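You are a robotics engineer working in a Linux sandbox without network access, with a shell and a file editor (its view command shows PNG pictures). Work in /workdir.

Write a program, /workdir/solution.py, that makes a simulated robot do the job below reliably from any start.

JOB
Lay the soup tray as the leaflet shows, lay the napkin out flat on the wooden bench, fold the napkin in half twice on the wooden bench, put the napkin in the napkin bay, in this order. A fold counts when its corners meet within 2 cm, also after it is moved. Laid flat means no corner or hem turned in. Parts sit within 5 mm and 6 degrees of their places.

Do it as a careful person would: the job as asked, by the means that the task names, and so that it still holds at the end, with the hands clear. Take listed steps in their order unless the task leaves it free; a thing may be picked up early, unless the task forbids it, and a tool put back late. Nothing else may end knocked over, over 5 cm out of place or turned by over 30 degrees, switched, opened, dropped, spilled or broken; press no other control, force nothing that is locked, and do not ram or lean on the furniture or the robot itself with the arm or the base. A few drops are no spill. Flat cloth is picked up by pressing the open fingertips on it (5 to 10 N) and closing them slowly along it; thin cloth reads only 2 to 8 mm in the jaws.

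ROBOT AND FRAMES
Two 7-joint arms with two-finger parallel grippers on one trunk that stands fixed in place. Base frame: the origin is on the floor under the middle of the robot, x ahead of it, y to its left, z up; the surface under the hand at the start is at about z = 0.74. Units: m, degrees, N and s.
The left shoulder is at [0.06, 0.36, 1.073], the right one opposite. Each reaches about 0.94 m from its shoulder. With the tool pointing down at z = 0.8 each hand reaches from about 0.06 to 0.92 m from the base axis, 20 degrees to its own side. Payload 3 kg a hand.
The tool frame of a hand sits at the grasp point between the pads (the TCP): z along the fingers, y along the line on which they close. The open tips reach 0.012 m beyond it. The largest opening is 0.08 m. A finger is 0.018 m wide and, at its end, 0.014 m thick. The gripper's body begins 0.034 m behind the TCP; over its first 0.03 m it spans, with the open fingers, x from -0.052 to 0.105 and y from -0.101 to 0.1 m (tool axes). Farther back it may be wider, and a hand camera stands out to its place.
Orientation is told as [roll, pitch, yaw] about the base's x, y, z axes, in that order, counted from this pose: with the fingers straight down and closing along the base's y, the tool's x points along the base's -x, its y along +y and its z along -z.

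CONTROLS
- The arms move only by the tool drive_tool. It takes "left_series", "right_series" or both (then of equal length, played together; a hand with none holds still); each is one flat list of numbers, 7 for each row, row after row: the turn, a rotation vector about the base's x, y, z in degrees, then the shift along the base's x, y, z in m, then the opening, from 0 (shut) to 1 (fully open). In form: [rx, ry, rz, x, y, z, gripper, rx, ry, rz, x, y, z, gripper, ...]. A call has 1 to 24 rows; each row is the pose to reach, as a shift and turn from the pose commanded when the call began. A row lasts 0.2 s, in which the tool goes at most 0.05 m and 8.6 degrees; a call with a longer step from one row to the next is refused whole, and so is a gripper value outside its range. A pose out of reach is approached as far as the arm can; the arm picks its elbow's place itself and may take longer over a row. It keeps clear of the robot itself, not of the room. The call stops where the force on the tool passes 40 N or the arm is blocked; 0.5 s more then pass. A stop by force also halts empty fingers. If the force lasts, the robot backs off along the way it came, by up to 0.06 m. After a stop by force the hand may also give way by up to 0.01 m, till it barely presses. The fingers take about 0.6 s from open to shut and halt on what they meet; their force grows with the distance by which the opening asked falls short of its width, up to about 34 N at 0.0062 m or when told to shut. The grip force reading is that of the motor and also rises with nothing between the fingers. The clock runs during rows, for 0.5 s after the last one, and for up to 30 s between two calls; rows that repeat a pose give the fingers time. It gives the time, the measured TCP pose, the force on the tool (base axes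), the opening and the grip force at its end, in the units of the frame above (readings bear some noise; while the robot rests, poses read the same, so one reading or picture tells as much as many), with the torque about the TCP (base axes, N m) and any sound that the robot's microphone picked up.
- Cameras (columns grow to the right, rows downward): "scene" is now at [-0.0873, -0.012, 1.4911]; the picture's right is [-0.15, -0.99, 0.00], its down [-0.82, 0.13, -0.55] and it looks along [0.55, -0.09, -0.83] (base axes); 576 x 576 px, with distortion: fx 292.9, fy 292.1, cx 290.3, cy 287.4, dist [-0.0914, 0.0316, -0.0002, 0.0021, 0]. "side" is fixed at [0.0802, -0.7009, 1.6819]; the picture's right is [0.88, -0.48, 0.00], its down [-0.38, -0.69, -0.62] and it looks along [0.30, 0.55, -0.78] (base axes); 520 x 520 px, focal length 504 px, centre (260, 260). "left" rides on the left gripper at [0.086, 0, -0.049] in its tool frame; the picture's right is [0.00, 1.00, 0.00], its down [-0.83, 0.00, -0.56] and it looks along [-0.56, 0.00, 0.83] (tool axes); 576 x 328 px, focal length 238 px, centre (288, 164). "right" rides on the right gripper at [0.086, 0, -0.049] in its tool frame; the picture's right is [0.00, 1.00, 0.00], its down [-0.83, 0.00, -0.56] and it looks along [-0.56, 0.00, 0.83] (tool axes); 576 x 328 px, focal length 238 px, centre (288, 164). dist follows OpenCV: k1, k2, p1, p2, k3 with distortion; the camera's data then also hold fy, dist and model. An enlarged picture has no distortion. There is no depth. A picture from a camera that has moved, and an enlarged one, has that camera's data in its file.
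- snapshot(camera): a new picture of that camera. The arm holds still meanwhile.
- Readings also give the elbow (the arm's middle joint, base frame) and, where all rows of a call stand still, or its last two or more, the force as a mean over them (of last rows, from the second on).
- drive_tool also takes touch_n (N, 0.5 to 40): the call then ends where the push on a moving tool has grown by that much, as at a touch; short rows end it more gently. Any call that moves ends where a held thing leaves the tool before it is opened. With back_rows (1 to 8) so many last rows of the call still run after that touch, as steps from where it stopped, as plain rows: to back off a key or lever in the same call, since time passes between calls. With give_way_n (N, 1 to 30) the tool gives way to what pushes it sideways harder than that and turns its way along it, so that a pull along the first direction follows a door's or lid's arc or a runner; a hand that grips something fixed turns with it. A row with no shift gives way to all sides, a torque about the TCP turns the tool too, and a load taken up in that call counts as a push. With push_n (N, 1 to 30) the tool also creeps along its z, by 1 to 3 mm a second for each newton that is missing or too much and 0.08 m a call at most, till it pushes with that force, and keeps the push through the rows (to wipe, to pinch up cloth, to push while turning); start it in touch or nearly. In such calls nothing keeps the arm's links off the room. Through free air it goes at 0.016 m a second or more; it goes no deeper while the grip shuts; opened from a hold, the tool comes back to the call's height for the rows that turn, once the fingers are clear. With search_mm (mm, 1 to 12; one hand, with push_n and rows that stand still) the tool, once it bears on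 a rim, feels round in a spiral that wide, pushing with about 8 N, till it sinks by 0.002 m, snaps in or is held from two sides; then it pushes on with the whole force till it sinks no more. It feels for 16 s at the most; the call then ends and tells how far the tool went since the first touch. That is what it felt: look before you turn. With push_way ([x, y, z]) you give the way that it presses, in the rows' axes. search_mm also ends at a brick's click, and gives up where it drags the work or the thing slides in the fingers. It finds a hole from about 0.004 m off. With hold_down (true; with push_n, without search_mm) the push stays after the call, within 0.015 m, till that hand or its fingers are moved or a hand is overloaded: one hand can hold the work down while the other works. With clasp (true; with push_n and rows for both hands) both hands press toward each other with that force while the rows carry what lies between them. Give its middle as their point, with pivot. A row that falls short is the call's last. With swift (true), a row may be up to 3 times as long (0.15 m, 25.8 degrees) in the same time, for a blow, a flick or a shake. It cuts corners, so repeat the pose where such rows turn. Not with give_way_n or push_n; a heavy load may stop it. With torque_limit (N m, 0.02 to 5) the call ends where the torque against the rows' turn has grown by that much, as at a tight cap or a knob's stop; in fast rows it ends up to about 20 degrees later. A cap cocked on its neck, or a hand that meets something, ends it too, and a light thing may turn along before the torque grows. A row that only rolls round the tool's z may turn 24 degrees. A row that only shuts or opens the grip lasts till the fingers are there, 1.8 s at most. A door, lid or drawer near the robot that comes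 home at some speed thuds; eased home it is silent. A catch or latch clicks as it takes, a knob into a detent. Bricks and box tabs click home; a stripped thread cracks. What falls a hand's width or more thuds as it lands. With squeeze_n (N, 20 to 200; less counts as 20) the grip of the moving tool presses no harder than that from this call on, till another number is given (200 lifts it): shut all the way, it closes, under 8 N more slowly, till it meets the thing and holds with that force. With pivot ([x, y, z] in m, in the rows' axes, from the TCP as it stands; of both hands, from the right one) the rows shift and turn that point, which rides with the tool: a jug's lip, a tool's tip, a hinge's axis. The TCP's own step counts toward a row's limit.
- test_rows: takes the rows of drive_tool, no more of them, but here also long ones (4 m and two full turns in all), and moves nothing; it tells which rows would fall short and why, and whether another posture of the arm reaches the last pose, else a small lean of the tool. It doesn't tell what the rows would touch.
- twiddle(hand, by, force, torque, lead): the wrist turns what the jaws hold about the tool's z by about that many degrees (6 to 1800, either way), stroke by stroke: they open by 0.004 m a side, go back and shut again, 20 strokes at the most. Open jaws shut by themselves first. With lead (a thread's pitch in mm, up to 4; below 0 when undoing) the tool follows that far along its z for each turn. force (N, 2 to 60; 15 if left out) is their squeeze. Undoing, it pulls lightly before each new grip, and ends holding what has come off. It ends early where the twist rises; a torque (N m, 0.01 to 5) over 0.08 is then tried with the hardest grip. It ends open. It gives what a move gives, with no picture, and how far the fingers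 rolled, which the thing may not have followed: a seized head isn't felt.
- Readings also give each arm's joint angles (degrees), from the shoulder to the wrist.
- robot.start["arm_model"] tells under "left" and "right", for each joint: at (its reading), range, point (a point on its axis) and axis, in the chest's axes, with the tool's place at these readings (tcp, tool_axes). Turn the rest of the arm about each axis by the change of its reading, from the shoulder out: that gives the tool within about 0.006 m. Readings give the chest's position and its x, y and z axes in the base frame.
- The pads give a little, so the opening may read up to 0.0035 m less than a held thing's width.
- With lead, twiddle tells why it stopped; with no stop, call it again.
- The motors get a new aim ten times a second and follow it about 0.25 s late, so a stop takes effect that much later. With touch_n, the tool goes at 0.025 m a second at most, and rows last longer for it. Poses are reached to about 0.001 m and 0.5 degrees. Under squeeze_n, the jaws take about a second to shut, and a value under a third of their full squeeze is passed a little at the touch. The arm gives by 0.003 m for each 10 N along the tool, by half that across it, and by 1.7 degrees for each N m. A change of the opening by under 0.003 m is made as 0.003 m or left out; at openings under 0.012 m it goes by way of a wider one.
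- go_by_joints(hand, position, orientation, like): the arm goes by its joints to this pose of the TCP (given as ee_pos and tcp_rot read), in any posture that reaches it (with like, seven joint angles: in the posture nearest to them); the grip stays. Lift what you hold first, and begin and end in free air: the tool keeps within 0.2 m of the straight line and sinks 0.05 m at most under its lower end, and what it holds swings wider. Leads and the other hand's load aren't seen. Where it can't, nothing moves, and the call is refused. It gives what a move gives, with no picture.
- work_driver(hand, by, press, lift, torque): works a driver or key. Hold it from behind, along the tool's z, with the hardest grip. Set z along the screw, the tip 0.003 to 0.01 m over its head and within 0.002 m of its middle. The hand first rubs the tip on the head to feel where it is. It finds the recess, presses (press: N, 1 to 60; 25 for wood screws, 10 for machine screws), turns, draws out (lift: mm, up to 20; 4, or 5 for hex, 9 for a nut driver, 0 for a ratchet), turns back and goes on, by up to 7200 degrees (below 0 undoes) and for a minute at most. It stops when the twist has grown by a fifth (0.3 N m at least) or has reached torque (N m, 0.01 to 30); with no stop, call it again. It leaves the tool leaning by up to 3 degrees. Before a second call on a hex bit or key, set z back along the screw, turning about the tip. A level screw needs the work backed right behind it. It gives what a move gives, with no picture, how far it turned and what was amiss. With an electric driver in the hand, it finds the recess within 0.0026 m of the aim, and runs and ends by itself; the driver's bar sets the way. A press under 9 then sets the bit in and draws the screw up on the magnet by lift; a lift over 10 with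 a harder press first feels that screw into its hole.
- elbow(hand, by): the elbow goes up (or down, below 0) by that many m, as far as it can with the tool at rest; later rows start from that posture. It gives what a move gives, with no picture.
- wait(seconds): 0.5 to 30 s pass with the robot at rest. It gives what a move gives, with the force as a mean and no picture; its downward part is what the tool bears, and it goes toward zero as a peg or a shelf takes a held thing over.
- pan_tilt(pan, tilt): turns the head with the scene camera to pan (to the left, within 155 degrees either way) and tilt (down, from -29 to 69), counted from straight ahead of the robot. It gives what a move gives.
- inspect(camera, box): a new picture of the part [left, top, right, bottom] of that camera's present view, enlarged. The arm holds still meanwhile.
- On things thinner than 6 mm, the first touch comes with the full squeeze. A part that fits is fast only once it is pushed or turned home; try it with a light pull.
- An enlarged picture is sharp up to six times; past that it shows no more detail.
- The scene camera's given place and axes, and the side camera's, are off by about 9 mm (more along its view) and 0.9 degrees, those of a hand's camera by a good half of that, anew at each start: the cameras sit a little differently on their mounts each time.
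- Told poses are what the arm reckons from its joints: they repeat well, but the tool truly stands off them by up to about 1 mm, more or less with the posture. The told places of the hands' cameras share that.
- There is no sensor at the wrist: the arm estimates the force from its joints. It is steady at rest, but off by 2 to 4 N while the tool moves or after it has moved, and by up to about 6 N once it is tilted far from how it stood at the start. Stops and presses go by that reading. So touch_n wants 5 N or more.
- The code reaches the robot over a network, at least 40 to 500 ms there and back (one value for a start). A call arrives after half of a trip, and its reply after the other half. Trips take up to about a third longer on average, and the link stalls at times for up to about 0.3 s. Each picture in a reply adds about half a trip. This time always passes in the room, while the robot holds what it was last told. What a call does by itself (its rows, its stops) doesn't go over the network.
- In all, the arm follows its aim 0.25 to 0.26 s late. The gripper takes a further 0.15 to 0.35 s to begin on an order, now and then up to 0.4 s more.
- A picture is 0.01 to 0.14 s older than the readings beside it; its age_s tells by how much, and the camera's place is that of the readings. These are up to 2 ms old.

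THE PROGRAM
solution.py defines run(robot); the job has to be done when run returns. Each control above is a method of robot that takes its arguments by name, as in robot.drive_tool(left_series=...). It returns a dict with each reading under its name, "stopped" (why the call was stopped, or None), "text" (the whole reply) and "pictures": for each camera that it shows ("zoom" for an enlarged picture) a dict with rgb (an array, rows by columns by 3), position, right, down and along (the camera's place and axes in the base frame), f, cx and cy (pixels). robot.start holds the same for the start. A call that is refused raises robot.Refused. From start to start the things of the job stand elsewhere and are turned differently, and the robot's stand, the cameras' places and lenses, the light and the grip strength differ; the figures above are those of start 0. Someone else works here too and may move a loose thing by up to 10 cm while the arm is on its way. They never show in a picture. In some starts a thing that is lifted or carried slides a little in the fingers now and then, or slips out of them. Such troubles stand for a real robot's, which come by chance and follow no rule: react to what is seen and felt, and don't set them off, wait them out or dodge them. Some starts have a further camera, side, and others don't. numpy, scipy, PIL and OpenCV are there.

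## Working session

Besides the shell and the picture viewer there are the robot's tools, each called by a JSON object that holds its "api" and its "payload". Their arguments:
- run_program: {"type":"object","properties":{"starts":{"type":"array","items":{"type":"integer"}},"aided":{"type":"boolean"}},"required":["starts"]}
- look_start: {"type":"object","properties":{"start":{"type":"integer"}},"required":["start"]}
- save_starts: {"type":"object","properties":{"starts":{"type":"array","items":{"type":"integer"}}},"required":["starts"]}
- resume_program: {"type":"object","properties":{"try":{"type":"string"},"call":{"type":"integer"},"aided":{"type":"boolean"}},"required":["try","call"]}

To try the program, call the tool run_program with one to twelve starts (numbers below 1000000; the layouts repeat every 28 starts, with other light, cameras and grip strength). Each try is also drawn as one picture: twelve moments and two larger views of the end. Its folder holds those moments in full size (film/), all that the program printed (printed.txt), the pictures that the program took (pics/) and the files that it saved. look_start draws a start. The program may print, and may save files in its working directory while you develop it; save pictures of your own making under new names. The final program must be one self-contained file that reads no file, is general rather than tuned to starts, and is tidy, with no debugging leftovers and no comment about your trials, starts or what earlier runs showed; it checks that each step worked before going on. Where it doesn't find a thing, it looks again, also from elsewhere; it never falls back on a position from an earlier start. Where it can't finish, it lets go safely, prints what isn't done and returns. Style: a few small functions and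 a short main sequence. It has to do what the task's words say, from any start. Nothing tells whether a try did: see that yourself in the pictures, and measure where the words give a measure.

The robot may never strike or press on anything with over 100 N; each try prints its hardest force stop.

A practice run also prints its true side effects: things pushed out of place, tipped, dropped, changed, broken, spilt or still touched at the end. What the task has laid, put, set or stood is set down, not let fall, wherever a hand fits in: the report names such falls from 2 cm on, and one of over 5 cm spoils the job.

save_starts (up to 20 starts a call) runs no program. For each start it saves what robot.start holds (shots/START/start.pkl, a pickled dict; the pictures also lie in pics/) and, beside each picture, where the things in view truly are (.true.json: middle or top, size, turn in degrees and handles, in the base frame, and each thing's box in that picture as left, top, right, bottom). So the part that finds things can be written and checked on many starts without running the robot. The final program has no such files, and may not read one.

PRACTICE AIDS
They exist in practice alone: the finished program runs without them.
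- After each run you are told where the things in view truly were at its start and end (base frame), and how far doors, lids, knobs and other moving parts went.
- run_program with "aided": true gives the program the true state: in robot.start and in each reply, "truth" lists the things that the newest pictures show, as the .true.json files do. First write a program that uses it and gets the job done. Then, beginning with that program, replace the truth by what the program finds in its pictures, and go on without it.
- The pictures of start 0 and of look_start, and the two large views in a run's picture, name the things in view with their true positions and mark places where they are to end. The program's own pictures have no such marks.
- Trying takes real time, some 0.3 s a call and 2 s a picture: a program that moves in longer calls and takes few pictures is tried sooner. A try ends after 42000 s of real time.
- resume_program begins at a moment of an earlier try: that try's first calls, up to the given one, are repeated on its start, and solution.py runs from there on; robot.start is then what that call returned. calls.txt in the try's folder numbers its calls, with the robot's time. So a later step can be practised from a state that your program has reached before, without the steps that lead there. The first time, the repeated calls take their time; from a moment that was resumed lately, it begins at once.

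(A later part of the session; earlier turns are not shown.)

{"api": "run_program", "payload": {"starts": [24,25,26,27,32,34,38,45,46,39,41,49], "aided": true}}

```text
start 24: the program ran to its end; ended at 1912 s after 937 calls; force stops 0; side effects: none; picture: runs/089_start24/film.png
truly, at the start (base frame, m): soup tray middle [0.44, -0.137, 0.751], turned -82.0 degrees; straw bowl stand middle [0.285, -0.527, 0.762], turned 62.0 degrees; clay soup bowl middle [0.294, -0.69, 0.777], turned 124.0 degrees; soup bowl lid middle [0.443, -0.566, 0.771], turned -89.0 degrees; sauce dish middle [0.636, -0.533, 0.757], turned -65.0 degrees; sauce dish middle [0.58, -0.68, 0.762], turned 128.0 degrees; sauce dish middle [0.444, -0.691, 0.757], turned -59.0 degrees; cork coaster middle [0.432, -0.462, 0.757], turned -89.0 degrees; red clay tumbler middle [0.516, -0.46, 0.786], turned -89.0 degrees; salt shaker middle [0.536, -0.525, 0.779], turned 53.0 degrees; napkin middle [0.842, 0.299, 0.754], its own corners [[0.824, 0.255, 0.741], [0.759, 0.301, 0.741], [0.775, 0.439, 0.741], [0.962, 0.26, 0.741]], 39% lying open; wooden bench top [0.63, -0.2, 0.74], turned -90.0 degrees; napkin bay top [0.385, -0.082, 0.746], turned -82.0 degrees; table ware board middle [0.439, -0.548, 0.745], turned -89.0 degrees; tray leaflet middle [0.778, -0.193, 0.873], turned -97.0 degrees
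truly, at the end (base frame, m): soup tray middle [0.44, -0.137, 0.751], turned -82.0 degrees; straw bowl stand middle [0.374, -0.246, 0.758], turned 97.0 degrees; clay soup bowl middle [0.377, -0.246, 0.782], turned -80.0 degrees; soup bowl lid middle [0.376, -0.247, 0.827], turned -47.0 degrees; sauce dish middle [0.522, -0.004, 0.763], turned -15.0 degrees; sauce dish middle [0.45, -0.452, 0.023], turned -108.0 degrees; sauce dish middle [0.444, -0.691, 0.757], turned -59.0 degrees; cork coaster middle [0.483, -0.237, 0.753], turned 14.0 degrees; red clay tumbler middle [0.516, -0.46, 0.786], turned -89.0 degrees; salt shaker middle [0.536, -0.525, 0.779], turned 53.0 degrees; napkin middle [0.456, 0.198, 0.746], its own corners [[0.597, 0.309, 0.741], [0.326, 0.27, 0.743], [0.328, 0.052, 0.77], [0.531, 0.153, 0.741]], 65% lying open; wooden bench top [0.63, -0.2, 0.74], turned -90.0 degrees; napkin bay top [0.385, -0.082, 0.746], turned -82.0 degrees; table ware board middle [0.439, -0.548, 0.745], turned -89.0 degrees
Stopped, because not found: dish. Not done: lay the tray; lay the napkin flat, fold it twice and put it in its bay; check the tray once more

start 25: the program ran to its end; ended at 1962 s after 1078 calls; force stops 0; side effects: none; picture: runs/089_start25/film.png
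truly, at the start (base frame, m): soup tray middle [0.504, -0.088, 0.751], turned 95.0 degrees; straw bowl stand middle [0.378, -0.387, 0.762], turned -87.0 degrees; clay soup bowl middle [0.353, -0.53, 0.781], turned 116.0 degrees; soup bowl lid middle [0.492, -0.51, 0.771], turned -92.0 degrees; sauce dish middle [0.637, -0.489, 0.767], turned 69.0 degrees; sauce dish middle [0.622, -0.566, 0.767], turned -92.0 degrees; sauce dish middle [0.545, -0.583, 0.767], turned -92.0 degrees; cork coaster middle [0.486, -0.406, 0.757], turned -92.0 degrees; red clay tumbler middle [0.593, -0.38, 0.786], turned -164.0 degrees; salt shaker middle [0.716, -0.45, 0.769], turned -102.0 degrees; napkin middle [0.826, 0.347, 0.756], its own corners [[0.795, 0.313, 0.741], [0.743, 0.365, 0.751], [0.843, 0.463, 0.741], [0.904, 0.255, 0.741]], 35% lying open; wooden bench top [0.68, -0.15, 0.74], turned -90.0 degrees; napkin bay top [0.556, -0.146, 0.746], turned 95.0 degrees; table ware board middle [0.49, -0.492, 0.745], turned -92.0 degrees; tray leaflet middle [0.835, -0.103, 0.873], turned -82.0 degrees
truly, at the end (base frame, m): soup tray middle [0.504, -0.088, 0.751], turned 95.0 degrees; straw bowl stand middle [0.578, 0.019, 0.758], turned -150.0 degrees; clay soup bowl middle [0.578, 0.021, 0.782], turned -177.0 degrees; soup bowl lid middle [0.577, 0.02, 0.827], turned -32.0 degrees; sauce dish middle [0.414, -0.214, 0.763], turned 76.0 degrees; sauce dish middle [0.401, -0.065, 0.763], turned -32.0 degrees; sauce dish middle [0.408, -0.139, 0.763], turned -31.0 degrees; cork coaster middle [0.468, 0.016, 0.753], turned -43.0 degrees; red clay tumbler middle [0.468, 0.016, 0.792], turned -152.0 degrees; salt shaker middle [0.385, 0.022, 0.775], turned -41.0 degrees;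 napkin middle [0.484, 0.355, 0.744], its own corners [[0.667, 0.462, 0.741], [0.379, 0.515, 0.756], [0.314, 0.236, 0.743], [0.545, 0.227, 0.741]], 85% lying open; wooden bench top [0.68, -0.15, 0.74], turned -90.0 degrees; napkin bay top [0.556, -0.146, 0.746], turned 95.0 degrees; table ware board middle [0.49, -0.492, 0.745], turned -92.0 degrees
Stopped, because out of practice time. Not done: lay the napkin flat, fold it twice and put it in its bay; check the tray once more

start 26: the program ran to its end; ended at 1908 s after 1025 calls; force stops 0; side effects: none; picture: runs/089_start26/film.png
truly, at the start (base frame, m): soup tray middle [0.422, -0.038, 0.751], turned -83.0 degrees; straw bowl stand middle [0.313, -0.315, 0.76], turned 165.0 degrees; clay soup bowl middle [0.301, -0.506, 0.781], turned -178.0 degrees; soup bowl lid middle [0.443, -0.463, 0.771], turned -90.0 degrees; sauce dish middle [0.588, -0.348, 0.767], turned -84.0 degrees; sauce dish middle [0.576, -0.46, 0.767], turned 56.0 degrees; sauce dish middle [0.491, -0.588, 0.762], turned -174.0 degrees; cork coaster middle [0.423, -0.314, 0.755], turned 130.0 degrees; red clay tumbler middle [0.657, -0.486, 0.776], turned -170.0 degrees; salt shaker middle [0.671, -0.414, 0.769], turned 59.0 degrees; napkin middle [0.776, 0.39, 0.756], its own corners [[0.737, 0.376, 0.741], [0.705, 0.445, 0.741], [0.741, 0.46, 0.752], [0.858, 0.278, 0.741]], 32% lying open; wooden bench top [0.63, -0.1, 0.74], turned -90.0 degrees; napkin bay top [0.368, 0.018, 0.746], turned -83.0 degrees; tray leaflet middle [0.754, -0.103, 0.873], turned -94.0 degrees; table ware board middle [0.44, -0.445, 0.745], turned -90.0 degrees
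truly, at the end (base frame, m): soup tray middle [0.422, -0.038, 0.751], turned -83.0 degrees; straw bowl stand middle [0.352, -0.147, 0.758], turned 154.0 degrees; clay soup bowl middle [0.353, -0.148, 0.782], turned -117.0 degrees; soup bowl lid middle [0.353, -0.148, 0.827], turned -42.0 degrees; sauce dish middle [0.509, 0.093, 0.763], turned -44.0 degrees; sauce dish middle [0.515, 0.018, 0.763], turned 129.0 degrees; sauce dish middle [0.525, -0.056, 0.763], turned -165.0 degrees; cork coaster middle [0.462, -0.139, 0.753], turned 128.0 degrees; red clay tumbler middle [0.464, -0.139, 0.792], turned -127.0 degrees; salt shaker middle [0.545, -0.142, 0.775], turned 77.0 degrees; napkin middle [0.554, 0.271, 0.753], its own corners [[0.599, 0.319, 0.741], [0.622, 0.145, 0.741], [0.647, 0.322, 0.747], [0.518, 0.395, 0.741]], 37% lying open; wooden bench top [0.63, -0.1, 0.74], turned -90.0 degrees; napkin bay top [0.368, 0.018, 0.746], turned -83.0 degrees; table ware board middle [0.44, -0.445, 0.745], turned -90.0 degrees; yellow t-shirt middle [0.769, -0.635, 0.775], its own corners (two of the hem, then the upper outer ends) [[0.689, -0.63, 0.742], [0.764, -0.612, 0.741], [0.786, -0.733, 0.741], [0.709, -0.562, 0.743]], the middle of its top edge [0.861, -0.687, 0.742], 17% lying open

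start 27: the program ran to its end; ended at 1940 s after 989 calls; force stops 0; side effects: none; picture: runs/089_start27/film.png
truly, at the start (base frame, m): soup tray middle [0.412, -0.153, 0.751], turned -89.0 degrees; straw bowl stand middle [0.328, -0.429, 0.762], turned -90.0 degrees; clay soup bowl middle [0.332, -0.557, 0.781], turned -90.0 degrees; soup bowl lid middle [0.443, -0.513, 0.771], turned -90.0 degrees; sauce dish middle [0.663, -0.478, 0.757], turned 93.0 degrees; sauce dish middle [0.552, -0.634, 0.762], turned -176.0 degrees; sauce dish middle [0.44, -0.633, 0.762], turned -14.0 degrees; cork coaster middle [0.434, -0.409, 0.757], turned -90.0 degrees; red clay tumbler middle [0.537, -0.405, 0.786], turned 1.0 degrees; salt shaker middle [0.599, -0.535, 0.779], turned -14.0 degrees; napkin middle [0.837, 0.349, 0.757], its own corners [[0.818, 0.308, 0.741], [0.762, 0.353, 0.741], [0.766, 0.47, 0.764], [0.936, 0.292, 0.741]], 32% lying open; wooden bench top [0.63, -0.15, 0.74], turned -90.0 degrees; napkin bay top [0.364, -0.091, 0.746], turned -89.0 degrees; tray leaflet middle [0.776, -0.127, 0.873], turned -74.0 degrees; table ware board middle [0.44, -0.495, 0.745], turned -90.0 degrees
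truly, at the end (base frame, m): soup tray middle [0.412, -0.153, 0.751], turned -89.0 degrees; straw bowl stand middle [0.332, -0.253, 0.758], turned -60.0 degrees; clay soup bowl middle [0.332, -0.253, 0.782], turned 12.0 degrees; soup bowl lid middle [0.332, -0.254, 0.827], turned -99.0 degrees; sauce dish middle [0.508, -0.033, 0.763], turned 135.0 degrees; sauce dish middle [0.509, -0.106, 0.763], turned 179.0 degrees; sauce dish middle [0.51, -0.183, 0.763], turned -33.0 degrees; cork coaster middle [0.441, -0.258, 0.753], turned -72.0 degrees; red clay tumbler middle [0.441, -0.258, 0.792], turned 7.0 degrees; salt shaker middle [0.524, -0.269, 0.775], turned -8.0 degrees; napkin middle [0.534, 0.279, 0.748], its own corners [[0.465, 0.142, 0.742], [0.628, 0.275, 0.745], [0.425, 0.452, 0.745], [0.646, 0.312, 0.742]], 38% lying open; wooden bench top [0.63, -0.15, 0.74], turned -90.0 degrees; napkin bay top [0.364, -0.091, 0.746], turned -89.0 degrees; table ware board middle [0.44, -0.495, 0.745], turned -90.0 degrees; yellow t-shirt middle [0.769, -0.685, 0.775], its own corners (two of the hem, then the upper outer ends) [[0.689, -0.68, 0.742], [0.764, -0.662, 0.741], [0.786, -0.783, 0.741], [0.709, -0.612, 0.743]], the middle of its top edge [0.861, -0.737, 0.742], 17% lying open
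Stopped, because out of practice time. Not done: lay the napkin flat, fold it twice and put it in its bay; check the tray once more

start 32: the program ran to its end; ended at 1927 s after 1005 calls; force stops 0; side effects: none; picture: runs/089_start32/film.png
truly, at the start (base frame, m): soup tray middle [0.407, -0.07, 0.751], turned -90.0 degrees; straw bowl stand middle [0.328, -0.379, 0.762], turned -90.0 degrees; clay soup bowl middle [0.306, -0.55, 0.781], turned -68.0 degrees; soup bowl lid middle [0.443, -0.463, 0.771], turned -90.0 degrees; sauce dish middle [0.556, -0.407, 0.767], turned 140.0 degrees; sauce dish middle [0.575, -0.515, 0.767], turned -90.0 degrees; sauce dish middle [0.447, -0.589, 0.757], turned -46.0 degrees; cork coaster middle [0.434, -0.359, 0.757], turned -90.0 degrees; red clay tumbler middle [0.669, -0.376, 0.776], turned 114.0 degrees; salt shaker middle [0.671, -0.511, 0.769], turned -133.0 degrees; napkin middle [0.813, 0.384, 0.757], its own corners [[0.787, 0.36, 0.741], [0.762, 0.389, 0.758], [0.758, 0.452, 0.742], [0.905, 0.324, 0.741]], 28% lying open; wooden bench top [0.63, -0.1, 0.74], turned -90.0 degrees; napkin bay top [0.361, -0.008, 0.746], turned -90.0 degrees; tray leaflet middle [0.732, -0.098, 0.873], turned -91.0 degrees; table ware board middle [0.44, -0.445, 0.745], turned -90.0 degrees; yellow t-shirt middle [0.769, -0.635, 0.775], its own corners (two of the hem, then the upper outer ends) [[0.689, -0.63, 0.742], [0.764, -0.612, 0.741], [0.786, -0.733, 0.741], [0.709, -0.562, 0.743]], the middle of its top edge [0.861, -0.687, 0.742], 17% lying open
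truly, at the end (base frame, m): soup tray middle [0.407, -0.07, 0.751], turned -90.0 degrees; straw bowl stand middle [0.326, -0.168, 0.758], turned -62.0 degrees; clay soup bowl middle [0.326, -0.169, 0.782], turned -16.0 degrees; soup bowl lid middle [0.326, -0.171, 0.827], turned -67.0 degrees; sauce dish middle [0.509, 0.048, 0.763], turned -172.0 degrees; sauce dish middle [0.508, -0.027, 0.763], turned -36.0 degrees; sauce dish middle [0.506, -0.101, 0.763], turned 20.0 degrees; cork coaster middle [0.434, -0.175, 0.753], turned -72.0 degrees; red clay tumbler middle [0.434, -0.176, 0.792], turned 120.0 degrees; salt shaker middle [0.517, -0.189, 0.775], turned -115.0 degrees; napkin middle [0.558, 0.376, 0.742], its own corners [[0.746, 0.468, 0.745], [0.466, 0.567, 0.743], [0.363, 0.283, 0.741], [0.634, 0.204, 0.741]], 98% lying open; wooden bench top [0.63, -0.1, 0.74], turned -90.0 degrees; napkin bay top [0.361, -0.008, 0.746], turned -90.0 degrees; table ware board middle [0.44, -0.445, 0.745], turned -90.0 degrees; yellow t-shirt middle [0.769, -0.635, 0.775], its own corners (two of the hem, then the upper outer ends) [[0.689, -0.63, 0.742], [0.764, -0.612, 0.741], [0.786, -0.733, 0.741], [0.709, -0.562, 0.743]], the middle of its top edge [0.861, -0.687, 0.742], 17% lying open
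Stopped, because out of practice time. Not done: lay the napkin flat, fold it twice and put it in its bay; check the tray once more

start 34: the program ran to its end; ended at 1932 s after 879 calls; force stops 0; side effects: none; picture: runs/089_start34/film.png
truly, at the start (base frame, m): soup tray middle [0.454, -0.076, 0.751], turned -97.0 degrees; straw bowl stand middle [0.269, -0.413, 0.762], turned -96.0 degrees; clay soup bowl middle [0.305, -0.546, 0.781], turned -171.0 degrees; soup bowl lid middle [0.433, -0.456, 0.771], turned -88.0 degrees; sauce dish middle [0.563, -0.413, 0.767], turned -88.0 degrees; sauce dish middle [0.541, -0.547, 0.767], turned -50.0 degrees; sauce dish middle [0.429, -0.552, 0.767], turned -81.0 degrees; cork coaster middle [0.42, -0.352, 0.757], turned -88.0 degrees; red clay tumbler middle [0.504, -0.349, 0.786], turned -88.0 degrees; salt shaker middle [0.664, -0.412, 0.769], turned 148.0 degrees; napkin middle [0.834, 0.411, 0.758], its own corners [[0.805, 0.38, 0.741], [0.777, 0.457, 0.78], [0.783, 0.483, 0.741], [0.908, 0.354, 0.741]], 26% lying open; wooden bench top [0.63, -0.1, 0.74], turned -90.0 degrees; napkin bay top [0.414, -0.009, 0.746], turned -97.0 degrees; tray leaflet middle [0.785, -0.051, 0.873], turned -101.0 degrees; table ware board middle [0.429, -0.438, 0.745], turned -88.0 degrees
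truly, at the end (base frame, m): soup tray middle [0.454, -0.077, 0.751], turned -97.0 degrees; straw bowl stand middle [0.361, -0.167, 0.758], turned -137.0 degrees; clay soup bowl middle [0.36, -0.17, 0.782], turned -123.0 degrees; soup bowl lid middle [0.36, -0.168, 0.827], turned -40.0 degrees; sauce dish middle [0.567, 0.032, 0.763], turned 8.0 degrees; sauce dish middle [0.557, -0.042, 0.763], turned 3.0 degrees; sauce dish middle [0.549, -0.118, 0.763], turned -27.0 degrees; cork coaster middle [0.469, -0.185, 0.753], turned 20.0 degrees; red clay tumbler middle [0.47, -0.184, 0.792], turned -94.0 degrees; salt shaker middle [0.55, -0.205, 0.775], turned 165.0 degrees; napkin middle [0.583, 0.325, 0.745], its own corners [[0.67, 0.147, 0.755], [0.697, 0.397, 0.745], [0.514, 0.501, 0.752], [0.401, 0.274, 0.746]], 69% lying open; wooden bench top [0.63, -0.1, 0.74], turned -90.0 degrees; napkin bay top [0.415, -0.009, 0.746], turned -97.0 degrees; table ware board middle [0.429, -0.438, 0.745], turned -88.0 degrees; yellow t-shirt middle [0.769, -0.635, 0.775], its own corners (two of the hem, then the upper outer ends) [[0.689, -0.63, 0.742], [0.764, -0.612, 0.741], [0.786, -0.733, 0.741], [0.709, -0.562, 0.743]], the middle of its top edge [0.861, -0.687, 0.742], 17% lying open

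start 38: the program ran to its end; ended at 1936 s after 893 calls; force stops 0; side effects: none; picture: runs/089_start38/film.png
truly, at the start (base frame, m): soup tray middle [0.431, -0.054, 0.751], turned -79.0 degrees; straw bowl stand middle [0.289, -0.376, 0.762], turned 167.0 degrees; clay soup bowl middle [0.295, -0.587, 0.777], turned -36.0 degrees; soup bowl lid middle [0.443, -0.463, 0.771], turned -90.0 degrees; sauce dish middle [0.619, -0.403, 0.763], turned 99.0 degrees; sauce dish middle [0.548, -0.487, 0.767], turned -67.0 degrees; sauce dish middle [0.487, -0.58, 0.762], turned 51.0 degrees; cork coaster middle [0.434, -0.359, 0.757], turned -90.0 degrees; red clay tumbler middle [0.518, -0.359, 0.786], turned -90.0 degrees; salt shaker middle [0.658, -0.477, 0.769], turned 71.0 degrees; napkin middle [0.823, 0.377, 0.753], its own corners [[0.784, 0.352, 0.741], [0.755, 0.426, 0.741], [0.836, 0.527, 0.741], [0.901, 0.28, 0.741]], 38% lying open; wooden bench top [0.63, -0.1, 0.74], turned -90.0 degrees; napkin bay top [0.372, -0.002, 0.746], turned -79.0 degrees; tray leaflet middle [0.762, -0.067, 0.873], turned -82.0 degrees; table ware board middle [0.44, -0.445, 0.745], turned -90.0 degrees
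truly, at the end (base frame, m): soup tray middle [0.431, -0.054, 0.751], turned -79.0 degrees; straw bowl stand middle [0.369, -0.167, 0.758], turned -133.0 degrees; clay soup bowl middle [0.368, -0.168, 0.782], turned 57.0 degrees; soup bowl lid middle [0.369, -0.169, 0.827], turned -42.0 degrees; sauce dish middle [0.505, 0.083, 0.763], turned -164.0 degrees; sauce dish middle [0.519, 0.009, 0.763], turned -25.0 degrees; sauce dish middle [0.534, -0.065, 0.763], turned 41.0 degrees; cork coaster middle [0.478, -0.151, 0.753], turned -60.0 degrees; red clay tumbler middle [0.477, -0.151, 0.792], turned -72.0 degrees; salt shaker middle [0.561, -0.148, 0.775], turned 100.0 degrees; napkin middle [0.558, 0.376, 0.746], its own corners [[0.718, 0.466, 0.741], [0.621, 0.222, 0.753], [0.42, 0.35, 0.769], [0.558, 0.443, 0.74]], 67% lying open; wooden bench top [0.63, -0.1, 0.74], turned -90.0 degrees; napkin bay top [0.373, -0.002, 0.746], turned -79.0 degrees; table ware board middle [0.44, -0.445, 0.745], turned -90.0 degrees; yellow t-shirt middle [0.769, -0.635, 0.775], its own corners (two of the hem, then the upper outer ends) [[0.688, -0.63, 0.742], [0.764, -0.612, 0.741], [0.785, -0.733, 0.741], [0.708, -0.562, 0.743]], the middle of its top edge [0.861, -0.687, 0.742], 17% lying open
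Stopped, because out of practice time. Not done: lay the napkin flat, fold it twice and put it in its bay; check the tray once more

start 45: the program ran to its end; ended at 1966 s after 997 calls; force stops 0; side effects: none; picture: runs/089_start45/film.png
truly, at the start (base frame, m): soup tray middle [0.415, -0.021, 0.751], turned -96.0 degrees; straw bowl stand middle [0.328, -0.379, 0.762], turned -90.0 degrees; clay soup bowl middle [0.332, -0.507, 0.781], turned -90.0 degrees; soup bowl lid middle [0.443, -0.463, 0.771], turned -90.0 degrees; sauce dish middle [0.541, -0.429, 0.767], turned 9.0 degrees; sauce dish middle [0.575, -0.515, 0.767], turned -90.0 degrees; sauce dish middle [0.428, -0.588, 0.757], turned -6.0 degrees; cork coaster middle [0.434, -0.359, 0.757], turned -90.0 degrees; red clay tumbler middle [0.518, -0.359, 0.786], turned -90.0 degrees; salt shaker middle [0.638, -0.493, 0.769], turned -58.0 degrees; napkin middle [0.823, 0.398, 0.756], its own corners [[0.785, 0.377, 0.741], [0.76, 0.442, 0.743], [0.857, 0.534, 0.741], [0.87, 0.298, 0.741]], 34% lying open; wooden bench top [0.63, -0.1, 0.74], turned -90.0 degrees; napkin bay top [0.374, 0.045, 0.746], turned -96.0 degrees; tray leaflet middle [0.779, -0.047, 0.873], turned -97.0 degrees; table ware board middle [0.44, -0.445, 0.745], turned -90.0 degrees
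truly, at the end (base frame, m): soup tray middle [0.415, -0.021, 0.751], turned -96.0 degrees; straw bowl stand middle [0.323, -0.11, 0.758], turned -39.0 degrees; clay soup bowl middle [0.325, -0.108, 0.782], turned -46.0 degrees; soup bowl lid middle [0.325, -0.11, 0.827], turned -31.0 degrees; sauce dish middle [0.527, 0.088, 0.763], turned 147.0 degrees; sauce dish middle [0.519, 0.013, 0.763], turned -36.0 degrees; sauce dish middle [0.511, -0.061, 0.763], turned 60.0 degrees; cork coaster middle [0.432, -0.128, 0.753], turned 30.0 degrees; red clay tumbler middle [0.431, -0.128, 0.792], turned -96.0 degrees; salt shaker middle [0.512, -0.149, 0.775], turned -22.0 degrees; napkin middle [0.563, 0.337, 0.742], its own corners [[0.615, 0.142, 0.746], [0.724, 0.377, 0.746], [0.512, 0.544, 0.741], [0.375, 0.287, 0.741]], 95% lying open; wooden bench top [0.63, -0.1, 0.74], turned -90.0 degrees; napkin bay top [0.374, 0.045, 0.746], turned -96.0 degrees; table ware board middle [0.44, -0.445, 0.745], turned -90.0 degrees; yellow t-shirt middle [0.769, -0.635, 0.775], its own corners (two of the hem, then the upper outer ends) [[0.689, -0.63, 0.742], [0.764, -0.612, 0.741], [0.786, -0.733, 0.741], [0.709, -0.562, 0.743]], the middle of its top edge [0.861, -0.687, 0.742], 17% lying open
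Stopped, because out of practice time. Not done: lay the napkin flat, fold it twice and put it in its bay; check the tray once more

start 46: the program ran to its end; ended at 1915 s after 998 calls; force stops 0; side effects: none; picture: runs/089_start46/film.png
truly, at the start (base frame, m): soup tray middle [0.432, -0.034, 0.751], turned -179.0 degrees; straw bowl stand middle [0.328, -0.379, 0.762], turned -90.0 degrees; clay soup bowl middle [0.289, -0.595, 0.776], turned -143.0 degrees; soup bowl lid middle [0.443, -0.463, 0.771], turned -90.0 degrees; sauce dish middle [0.629, -0.43, 0.757], turned -17.0 degrees; sauce dish middle [0.554, -0.464, 0.767], turned -179.0 degrees; sauce dish middle [0.462, -0.587, 0.757], turned -13.0 degrees; cork coaster middle [0.43, -0.34, 0.757], turned 94.0 degrees; red clay tumbler middle [0.509, -0.339, 0.786], turned -2.0 degrees; salt shaker middle [0.635, -0.353, 0.769], turned -138.0 degrees; napkin middle [0.806, 0.356, 0.754], its own corners [[0.768, 0.331, 0.74], [0.716, 0.378, 0.761], [0.8, 0.514, 0.741], [0.915, 0.277, 0.741]], 40% lying open; wooden bench top [0.63, -0.1, 0.74], turned -90.0 degrees; napkin bay top [0.492, 0.015, 0.746], turned -179.0 degrees; tray leaflet middle [0.76, -0.019, 0.873], turned -96.0 degrees; table ware board middle [0.44, -0.445, 0.745], turned -90.0 degrees
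truly, at the end (base frame, m): soup tray middle [0.432, -0.034, 0.751], turned -179.0 degrees; straw bowl stand middle [0.332, 0.046, 0.758], turned -105.0 degrees; clay soup bowl middle [0.33, 0.046, 0.782], turned 29.0 degrees; soup bowl lid middle [0.33, 0.046, 0.827], turned -17.0 degrees; sauce dish middle [0.554, -0.131, 0.763], turned 18.0 degrees; sauce dish middle [0.479, -0.133, 0.763], turned 174.0 degrees; sauce dish middle [0.404, -0.134, 0.763], turned 17.0 degrees; cork coaster middle [0.328, -0.064, 0.753], turned 81.0 degrees; red clay tumbler middle [0.328, -0.065, 0.792], turned 41.0 degrees; salt shaker middle [0.317, -0.146, 0.775], turned -103.0 degrees; napkin middle [0.503, 0.295, 0.753], its own corners [[0.635, 0.319, 0.741], [0.526, 0.194, 0.741], [0.568, 0.317, 0.751], [0.5, 0.418, 0.749]], 36% lying open; wooden bench top [0.63, -0.1, 0.74], turned -90.0 degrees; napkin bay top [0.492, 0.015, 0.746], turned -179.0 degrees; table ware board middle [0.44, -0.445, 0.745], turned -90.0 degrees; yellow t-shirt middle [0.769, -0.635, 0.775], its own corners (two of the hem, then the upper outer ends) [[0.689, -0.63, 0.742], [0.764, -0.612, 0.741], [0.786, -0.733, 0.741], [0.709, -0.562, 0.743]], the middle of its top edge [0.861, -0.687, 0.742], 17% lying open
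Stopped, because out of practice time. Not done: lay the napkin flat, fold it twice and put it in its bay; check the tray once more

start 39: the program ran to its end; ended at 1946 s after 942 calls; force stops 0; side effects: none; picture: runs/089_start39/film.png
truly, at the start (base frame, m): soup tray middle [0.439, 0.071, 0.751], turned -75.0 degrees; straw bowl stand middle [0.305, -0.295, 0.762], turned -86.0 degrees; clay soup bowl middle [0.296, -0.448, 0.781], turned -156.0 degrees; soup bowl lid middle [0.425, -0.371, 0.771], turned -86.0 degrees; sauce dish middle [0.566, -0.275, 0.767], turned 21.0 degrees; sauce dish middle [0.56, -0.415, 0.767], turned -86.0 degrees; sauce dish middle [0.553, -0.487, 0.757], turned 91.0 degrees; cork coaster middle [0.409, -0.268, 0.757], turned -86.0 degrees; red clay tumbler middle [0.489, -0.255, 0.786], turned 1.0 degrees; salt shaker middle [0.648, -0.347, 0.769], turned -42.0 degrees; napkin middle [0.774, 0.465, 0.754], its own corners [[0.736, 0.44, 0.741], [0.692, 0.497, 0.753], [0.79, 0.607, 0.741], [0.866, 0.376, 0.741]], 37% lying open; wooden bench top [0.63, 0.0, 0.74], turned -90.0 degrees; napkin bay top [0.377, 0.119, 0.746], turned -75.0 degrees; tray leaflet middle [0.778, 0.003, 0.873], turned -88.0 degrees; table ware board middle [0.421, -0.354, 0.745], turned -86.0 degrees
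truly, at the end (base frame, m): soup tray middle [0.438, 0.071, 0.751], turned -75.0 degrees; straw bowl stand middle [0.385, -0.046, 0.758], turned -45.0 degrees; clay soup bowl middle [0.385, -0.046, 0.782], turned -91.0 degrees; soup bowl lid middle [0.385, -0.046, 0.827], turned -38.0 degrees; sauce dish middle [0.503, 0.214, 0.763], turned 108.0 degrees; sauce dish middle [0.521, 0.14, 0.763], turned -38.0 degrees; sauce dish middle [0.543, 0.067, 0.763], turned 146.0 degrees; cork coaster middle [0.492, -0.023, 0.753], turned -57.0 degrees; red clay tumbler middle [0.492, -0.023, 0.792], turned 1.0 degrees; salt shaker middle [0.574, -0.015, 0.775], turned -12.0 degrees; napkin middle [0.578, 0.448, 0.742], its own corners [[0.628, 0.244, 0.746], [0.756, 0.489, 0.741], [0.525, 0.656, 0.743], [0.396, 0.401, 0.741]], 96% lying open; wooden bench top [0.63, 0.0, 0.74], turned -90.0 degrees; napkin bay top [0.377, 0.119, 0.746], turned -75.0 degrees; table ware board middle [0.421, -0.354, 0.745], turned -86.0 degrees; yellow t-shirt middle [0.769, -0.535, 0.775], its own corners (two of the hem, then the upper outer ends) [[0.688, -0.53, 0.742], [0.764, -0.512, 0.741], [0.785, -0.633, 0.741], [0.708, -0.462, 0.743]], the middle of its top edge [0.861, -0.587, 0.742], 17% lying open
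Stopped, because out of practice time. Not done: lay the napkin flat, fold it twice and put it in its bay; check the tray once more

start 41: the program ran to its end; ended at 1962 s after 938 calls; force stops 0; side effects: none; picture: runs/089_start41/film.png
truly, at the start (base frame, m): soup tray middle [0.462, -0.021, 0.751], turned 87.0 degrees; straw bowl stand middle [0.328, -0.379, 0.762], turned -90.0 degrees; clay soup bowl middle [0.283, -0.579, 0.778], turned 178.0 degrees; soup bowl lid middle [0.443, -0.463, 0.771], turned -90.0 degrees; sauce dish middle [0.681, -0.464, 0.757], turned 21.0 degrees; sauce dish middle [0.541, -0.559, 0.767], turned 68.0 degrees; sauce dish middle [0.413, -0.584, 0.762], turned -105.0 degrees; cork coaster middle [0.434, -0.359, 0.757], turned -90.0 degrees; red clay tumbler middle [0.518, -0.359, 0.786], turned -90.0 degrees; salt shaker middle [0.65, -0.393, 0.757], turned 80.0 degrees; napkin middle [0.815, 0.35, 0.755], its own corners [[0.795, 0.305, 0.741], [0.73, 0.351, 0.741], [0.773, 0.383, 0.772], [0.936, 0.319, 0.742]], 33% lying open; wooden bench top [0.63, -0.1, 0.74], turned -90.0 degrees; napkin bay top [0.505, -0.085, 0.746], turned 87.0 degrees; tray leaflet middle [0.773, -0.178, 0.873], turned -94.0 degrees; table ware board middle [0.44, -0.445, 0.745], turned -90.0 degrees
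truly, at the end (base frame, m): soup tray middle [0.462, -0.019, 0.751], turned 87.0 degrees; straw bowl stand middle [0.55, 0.078, 0.758], turned 12.0 degrees; clay soup bowl middle [0.55, 0.078, 0.782], turned -21.0 degrees; soup bowl lid middle [0.55, 0.078, 0.827], turned -36.0 degrees; sauce dish middle [0.361, -0.06, 0.763], turned 50.0 degrees; sauce dish middle [0.365, 0.015, 0.763], turned 140.0 degrees; sauce dish middle [0.357, -0.134, 0.763], turned -82.0 degrees; cork coaster middle [0.441, 0.087, 0.753], turned 48.0 degrees; red clay tumbler middle [0.44, 0.087, 0.792], turned -18.0 degrees; salt shaker middle [0.359, 0.105, 0.775], turned 176.0 degrees; napkin middle [0.454, 0.337, 0.743], its own corners [[0.554, 0.482, 0.741], [0.593, 0.233, 0.745], [0.335, 0.162, 0.745], [0.292, 0.451, 0.75]], 89% lying open; wooden bench top [0.63, -0.1, 0.74], turned -90.0 degrees; napkin bay top [0.506, -0.084, 0.746], turned 87.0 degrees; table ware board middle [0.44, -0.445, 0.745], turned -90.0 degrees; yellow t-shirt middle [0.769, -0.635, 0.775], its own corners (two of the hem, then the upper outer ends) [[0.688, -0.63, 0.742], [0.764, -0.612, 0.741], [0.785, -0.733, 0.741], [0.708, -0.562, 0.743]], the middle of its top edge [0.861, -0.687, 0.742], 17% lying open
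Stopped, because out of practice time. Not done: lay the napkin flat, fold it twice and put it in its bay; check the tray once more

start 49: the program ran to its end; ended at 1930 s after 955 calls; force stops 1, the hardest at 52 N; side effects: none; picture: runs/089_start49/film.png
truly, at the start (base frame, m): soup tray middle [0.446, -0.054, 0.751], turned 100.0 degrees; straw bowl stand middle [0.318, -0.383, 0.762], turned -88.0 degrees; clay soup bowl middle [0.327, -0.51, 0.781], turned -88.0 degrees; soup bowl lid middle [0.436, -0.462, 0.771], turned -88.0 degrees; sauce dish middle [0.654, -0.365, 0.757], turned -71.0 degrees; sauce dish middle [0.57, -0.509, 0.767], turned -88.0 degrees; sauce dish middle [0.458, -0.587, 0.757], turned 119.0 degrees; cork coaster middle [0.423, -0.359, 0.757], turned -88.0 degrees; red clay tumbler middle [0.507, -0.355, 0.786], turned -88.0 degrees; salt shaker middle [0.572, -0.349, 0.779], turned -88.0 degrees; napkin middle [0.81, 0.37, 0.757], its own corners [[0.773, 0.35, 0.741], [0.748, 0.423, 0.741], [0.787, 0.449, 0.743], [0.861, 0.271, 0.741]], 29% lying open; wooden bench top [0.63, -0.1, 0.74], turned -90.0 degrees; napkin bay top [0.503, -0.107, 0.746], turned 100.0 degrees; tray leaflet middle [0.783, -0.066, 0.873], turned -100.0 degrees; table ware board middle [0.433, -0.444, 0.745], turned -88.0 degrees
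truly, at the end (base frame, m): soup tray middle [0.446, -0.054, 0.751], turned 100.0 degrees; straw bowl stand middle [0.51, 0.058, 0.758], turned 73.0 degrees; clay soup bowl middle [0.509, 0.059, 0.782], turned -41.0 degrees; soup bowl lid middle [0.51, 0.057, 0.827], turned -28.0 degrees; sauce dish middle [0.369, -0.189, 0.763], turned -35.0 degrees; sauce dish middle [0.355, -0.115, 0.763], turned -34.0 degrees; sauce dish middle [0.342, -0.041, 0.763], turned -163.0 degrees; cork coaster middle [0.401, 0.045, 0.753], turned -40.0 degrees; red clay tumbler middle [0.4, 0.045, 0.792], turned -76.0 degrees; salt shaker middle [0.318, 0.044, 0.775], turned -16.0 degrees; napkin middle [0.507, 0.424, 0.744], its own corners [[0.42, 0.608, 0.737], [0.323, 0.327, 0.741], [0.588, 0.251, 0.748], [0.64, 0.506, 0.741]], 86% lying open; wooden bench top [0.63, -0.1, 0.74], turned -90.0 degrees; napkin bay top [0.503, -0.107, 0.746], turned 100.0 degrees; table ware board middle [0.433, -0.444, 0.745], turned -88.0 degrees; yellow t-shirt middle [0.769, -0.635, 0.775], its own corners (two of the hem, then the upper outer ends) [[0.689, -0.63, 0.742], [0.764, -0.612, 0.741], [0.786, -0.733, 0.741], [0.709, -0.562, 0.743]], the middle of its top edge [0.861, -0.687, 0.742], 17% lying open
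```

```bash
cd /workdir; python tools/seq.py 089 | sed -E 's/2H\(sc[0-9.]+ //g; s/v[0-9]+:0?//g'
```

```text
start24 .39 1H .46 1H .39 L60 s-1 w262 c0 .40 L104 s1 w118 c1 .43 L72 s-1 w207 c0 .96 L12 s-1 w271 c2 .97 L60 s1 w267 c2 .97 L18 s-1 w274 c2 .97 L60 s1 w279 c2 .96 L20 s-1 w219 c1 .96 L11 s-1 w263 c1 .96 L59 s1 w266 c1 .94 L19 s-1 w269 c1 .96 L60 s1 w207 c1 !down .85 L19 s-1 w267 c1 .93 L56 s1 w268 c1 .96 1H !miss .93 1H !miss .93 1H .30 L67 s1 w117 c1 .37 1H .26 L42 s-1 w132 c0 .28 L10 s1 w120 c0 .58 L109 s-1 w240 c1 !miss .64 L12 s-1 w119 c0 .66
start25 .32 1H .41 L50 s-1 w161 c1 !miss .42 L49 s-1 w184 c1 !miss .43 L51 s-1 w175 c0 .44 1H .32 L57 s-1 w116 c0 .33 1H .43 L76 s-1 w116 c1 .46 L82 s1 w168 c0 .66 L59 s-1 w178 c1 .68 L76 s-1 w174 c1 .70 L80 s-1 w172 c1 .72 L-1 s-1 w222 c0 .70 L-9 s-1 w195 c2 .77 L4 s-1 w274 c2 1.01 L78 s-1 w276 c2 1.01 L80 s-1 w277 c2 1.01 L80 s-1 w276 c2 1.01 L80 s-1 w276 c2 1.01 L78 s-1 w276 c2 1.01 L79 s-1 w278 c2 1.01 L80 s-1 w277 c2 1.01 L80 s-1 w276 c2 1.01 L79 s-1 w277 c2 1.01 L80 s-1 w277 c2 1.01 1H !miss .99 1H .50 L55 s-1 w206 c1 .73 L69 s1 w259 c1 .98 L72 s-1 w238 c1 .97 L0 s-1 w200 c1 .86
start26 .34 1H .32 1H .38 1H .40 L73 s1 w166 c0 .73 L75 s-1 w155 c1 .71 L0 s-1 w276 c2 1.01 **S0 t=700 [298,305,305,298,425,428] .51 **S1 t=749 [295,5,307,8,299,303] .27 **S2 t=791 [5,3,6,8,6,8] .24 **S3 t=857 [94,74,44,12,48,99] .25 **S3 t=874 [141,91,13,54,58,94] !the napkin did not come to lie w .24 1H .31 1H .41 L72 s-1 w117 c0 .41 1H .37 L78 s-1 w223 c1 .46 L88 s1 w199 c1 .83 L52 s-1 w216 c1 .86 L72 s-1 w261 c2 1.00 **S0 t=1258 [302,300,294,300,425,421] .52 **S1 t=1308 [304,10,296,6,302,298] .26 **S2 t=1350 [10,9,11,13,8,13] .26 **S3 t=1409 [12,18,29,9,23,12] .25 1H !miss .24 1H .34 1H .36 L76 s-1 w157 c0 .43 L13 s1 w177 c1 .48 L55 s1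 w154 c1 .48 L57 s1 w163 c1 .49 L60 s1 w176 c1 .43 L62 s1 w164 c0 .44 1H .38
start27 .34 1H .40 1H .45 L42 s-1 w141 c0 .73 L17 s-1 w171 c1 .59 1H .40 L79 s1 w119 c0 .49 L64 s-1 w162 c0 .89 L105 s-1 w247 c1 .89 L49 s1 w252 c1 .93 L43 s-1 w252 c1 .92 L41 s1 w262 c1 .92 L46 s-1 w256 c1 .87 L42 s1 w254 c0 .90 L49 s-1 w272 c2 .88 L41 s1 w268 c2 .94 L48 s-1 w272 c2 .90 L40 s1 w276 c2 .90 L51 s-1 w272 c2 .90 L41 s1 w276 c2 .93 L48 s-1 w272 c2 .91 L41 s1 w277 c2 .90 L51 s-1 w272 c2 .89 L41 s1 w274 c2 .92 L47 s-1 w275 c2 .90 L41 s1 w275 c2 .92 1H !miss .93 1H .36 L69 s1 w139 c0 .37 L102 s-1 w124 c0 .38 L108 s-1 w145 c1 !down .36
start32 .28 1H .33 1H !miss .33 1H .24 1H .49 L69 s-1 w173 c1 .81 L81 s-1 w189 c1 .77 L69 s-1 w193 c1 .81 L67 s-1 w196 c1 .82 L69 s-1 w189 c1 .82 L66 s-1 w206 c1 .95 L77 s-1 w216 c1 .95 L58 s-1 w219 c1 .95 L57 s-1 w220 c1 .95 L58 s-1 w219 c1 .95 L57 s-1 w221 c1 .89 L57 s-1 w211 c1 .90 L64 s-1 w182 c1 .85 L-15 s-1 w242 c1 .82 L72 s1 w265 c2 .96 L48 s-1 w225 c1 1.00 L61 s-1 w229 c1 .96 L67 s-1 w229 c1 .94 L68 s-1 w271 c2 .96 L47 s1 w277 c2 .99 L69 s1 w277 c2 .99 L67 s-1 w279 c2 .95 L46 s1 w277 c2 .98 L68 s-1 w279 c2 .92 L45 s1 w278 c2 .99
start34 .27 1H .33 L44 s-1 w149 c1 .39 L55 s1 w213 c2 .97 L57 s-1 w253 c1 .99 L60 s1 w269 c2 .99 L56 s-1 w276 c2 1.00 L59 s1 w271 c2 .99 L60 s-1 w279 c2 1.01 **S0 t=929 [305,295,300,306,428,425] .52 **S1 t=989 [18,298,10,303,312,289] .27 **S2 t=1043 [17,15,7,10,5,10] .24 **S3 t=1113 [15,19,7,2,5,13] .23 1H !miss .24 1H !miss .25 1H !miss .25 1H !miss .24 1H .47 L62 s-1 w184 c0 .44 L86 s-1 w179 c0 .45 L81 s-1 w184 c0 .45 L89 s-1 w159 c1 .46 1H .29 L68 s-1 w118 c0 .27 1H .34 L61 s-1 w163 c0 .45 L96 s-1 w186 c0 .56 L41 s1 w203 c1 .58 L60 s1 w200 c1 .71
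start38 .37 1H !miss .37 1H .39 L57 s-1 w120 c0 .43 1H .41 L91 s1 w124 c0 .58 L44 s-1 w169 c0 .86 L82 s-1 w243 c1 .90 L0 s-1 w190 c0 .87 L4 s-1 w250 c1 .90 L74 s1 w256 c1 .95 L46 s-1 w273 c1 .85 L68 s1 w249 c1 .95 L41 s-1 w268 c2 .94 L80 s1 w274 c2 .97 L71 s-1 w223 c1 .98 L-1 s-1 w279 c2 .95 L76 s-1 w267 c2 .96 L76 s-1 w277 c2 .88 L79 s1 w273 c2 .99 L39 s-1 w278 c2 .93 1H .33 L61 s-1 w139 c0 .32 L81 s-1 w185 c0 .41 L85 s-1 w152 c0 .34 1H .36 L73 s1 w164 c0 .68
start39 .37 1H .42 L108 s1 w224 c1 !miss .42 1H !miss .43 L113 s1 w185 c0 .61 1H .29 1H .23 L104 s1 w123 c0 .22 L66 s1 w131 c0 .38 1H .31 L113 s1 w145 c0 .58 1H .37 1H .43 1H .30 1H .51 1H .56 1H .58 1H .52 1H .52 1H .45 1H .48 1H .31 L63 s-1 w129 c0 .33 1H .39 1H .46 L106 s1 w138 c0 .65 L38 s1 w190 c0 .78 L54 s1 w211 c2 .76 L72 s1 w223 c1 .74 L71 s1 w219 c1 .77 L73 s1 w225 c0 .94 L71 s1 w258 c1 .98 L58 s-1 w225 c1 .93 L77 s1 w273 c2 .97 L67 s-1 w273 c1 .83 L67 s1 w277 c2 .98
start41 .34 1H .43 L67 s1 w214 c0 .40 L67 s1 w198 c0 .88 L1 s-1 w266 c2 .94 L4 s-1 w199 c1 .91 L77 s-1 w242 c1 .91 L1 s-1 w167 c0 .86 1H .32 L60 s-1 w242 c0 .34 1H .36 L68 s1 w144 c0 .43 L51 s1 w153 c0 .47 L33 s-1 w153 c1 .45 L99 s-1 w134 c1 .83 L5 s-1 w234 c0 .86 L95 s-1 w263 c1 .81 L20 s-1 w116 c0 .71 L67 s-1 w146 c1 .64 1H .35 L49 s-1 w157 c0 .54 L75 s1 w152 c1 .89 L59 s-1 w220 c1 .94 L4 s-1 w222 c0 .91 L6 s-1 w210 c0 .92
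start45 .32 1H .39 1H .41 L58 s-1 w143 c0 !down .60 L76 s-1 w151 c0 .76 L83 s-1 w198 c1 .97 L66 s-1 w273 c1 .90 L68 s1 w270 c2 1.00 L60 s-1 w210 c1 .96 L74 s-1 w161 c0 .84 L-10 s-1 w206 c0 .97 L-2 s-1 w230 c1 .93 L76 s-1 w245 c1 !miss .96 L73 s-1 w267 c1 .91 L59 s1 w246 c1 1.01 L60 s-1 w272 c2 .90 L59 s1 w257 c1 1.00 1H .37 1H .33 1H .34 L78 s1 w142 c1 .36 L41 s1 w138 c0 .35 L47 s-1 w122 c0 !miss .36 L53 s1 w128 c1 .36 L47 s-1 w125 c0 .43 1H .36 1H !miss .37 1H !miss .37 1H .39 L73 s1 w150 c0 .62 L-5 s-1 w182 c0 .76 L78 s1 w269 c2 .97
start46 .38 1H !miss .40 1H .48 L92 s1 w138 c0 .64 L59 s-1 w225 c1 .86 L10 s-1 w226 c1 .94 L-12 s-1 w181 c0 .83 L84 s-1 w124 c0 .67 L10 s1 w222 c2 .74 L58 s1 w194 c0 .73 1H .62 L39 s-1 w177 c1 .78 L9 s-1 w254 c1 .99 L60 s-1 w275 c2 .98 L61 s-1 w274 c2 .96 L61 s1 w226 c1 .96 L62 s-1 w280 c2 .95 L59 s1 w224 c1 .95 L60 s-1 w276 c2 .96 L61 s1 w219 c1 .95 L60 s-1 w278 c2 .96 L64 s1 w281 c2 .89 L48 s-1 w277 c2 .94 1H .42 L58 s-1 w188 c0 .43 1H .37 1H .48 L66 s-1 w119 c0 .68 1H .29 1H !miss .29 1H .25 1H .47 L50 s-1 w169 c0 !carry .35 1H .36
start49 .28 1H .47 L33 s-1 w127 c1 .76 L101 s-1 w129 c1 .78 L101 s-1 w117 c1 .70 L15 s-1 w273 c2 .97 L70 s1 w281 c2 .97 L70 s-1 w278 c2 .96 L71 s1 w271 c2 .96 L70 s-1 w274 c2 .96 L69 s1 w278 c2 .99 L70 s-1 w275 c2 .97 L69 s1 w279 c2 1.01 **S0 t=1034 [302,303,301,302,429,425] .52 **S1 t=1088 [7,302,3,302,304,300] .26 **S2 t=1144 [6,5,7,4,10,3] .23 **S3 t=1210 [14,28,11,6,16,19] .23 1H .24 1H .45 L48 s-1 w219 c1 .86 L1 s-1 w212 c0 .85 L-1 s-1 w276 c2 1.00 **S0 t=1522 [304,300,300,291,425,420] .52 **S1 t=1577 [301,6,299,6,305,295] .26 **S2 t=1625 [4,24,21,5,22,10] .24 **S3 t=1693 [2,35,35,7,36,9] .26 **S3 t=1717 [14,28,58,29,38,41] .26 **S3 t=1740 [24,28,76,42,46,63] !the napkin did not come to lie w .25 1H .51 L58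 s-1 w218 c2 .74 L8 s-1 w228 c1 .88
```

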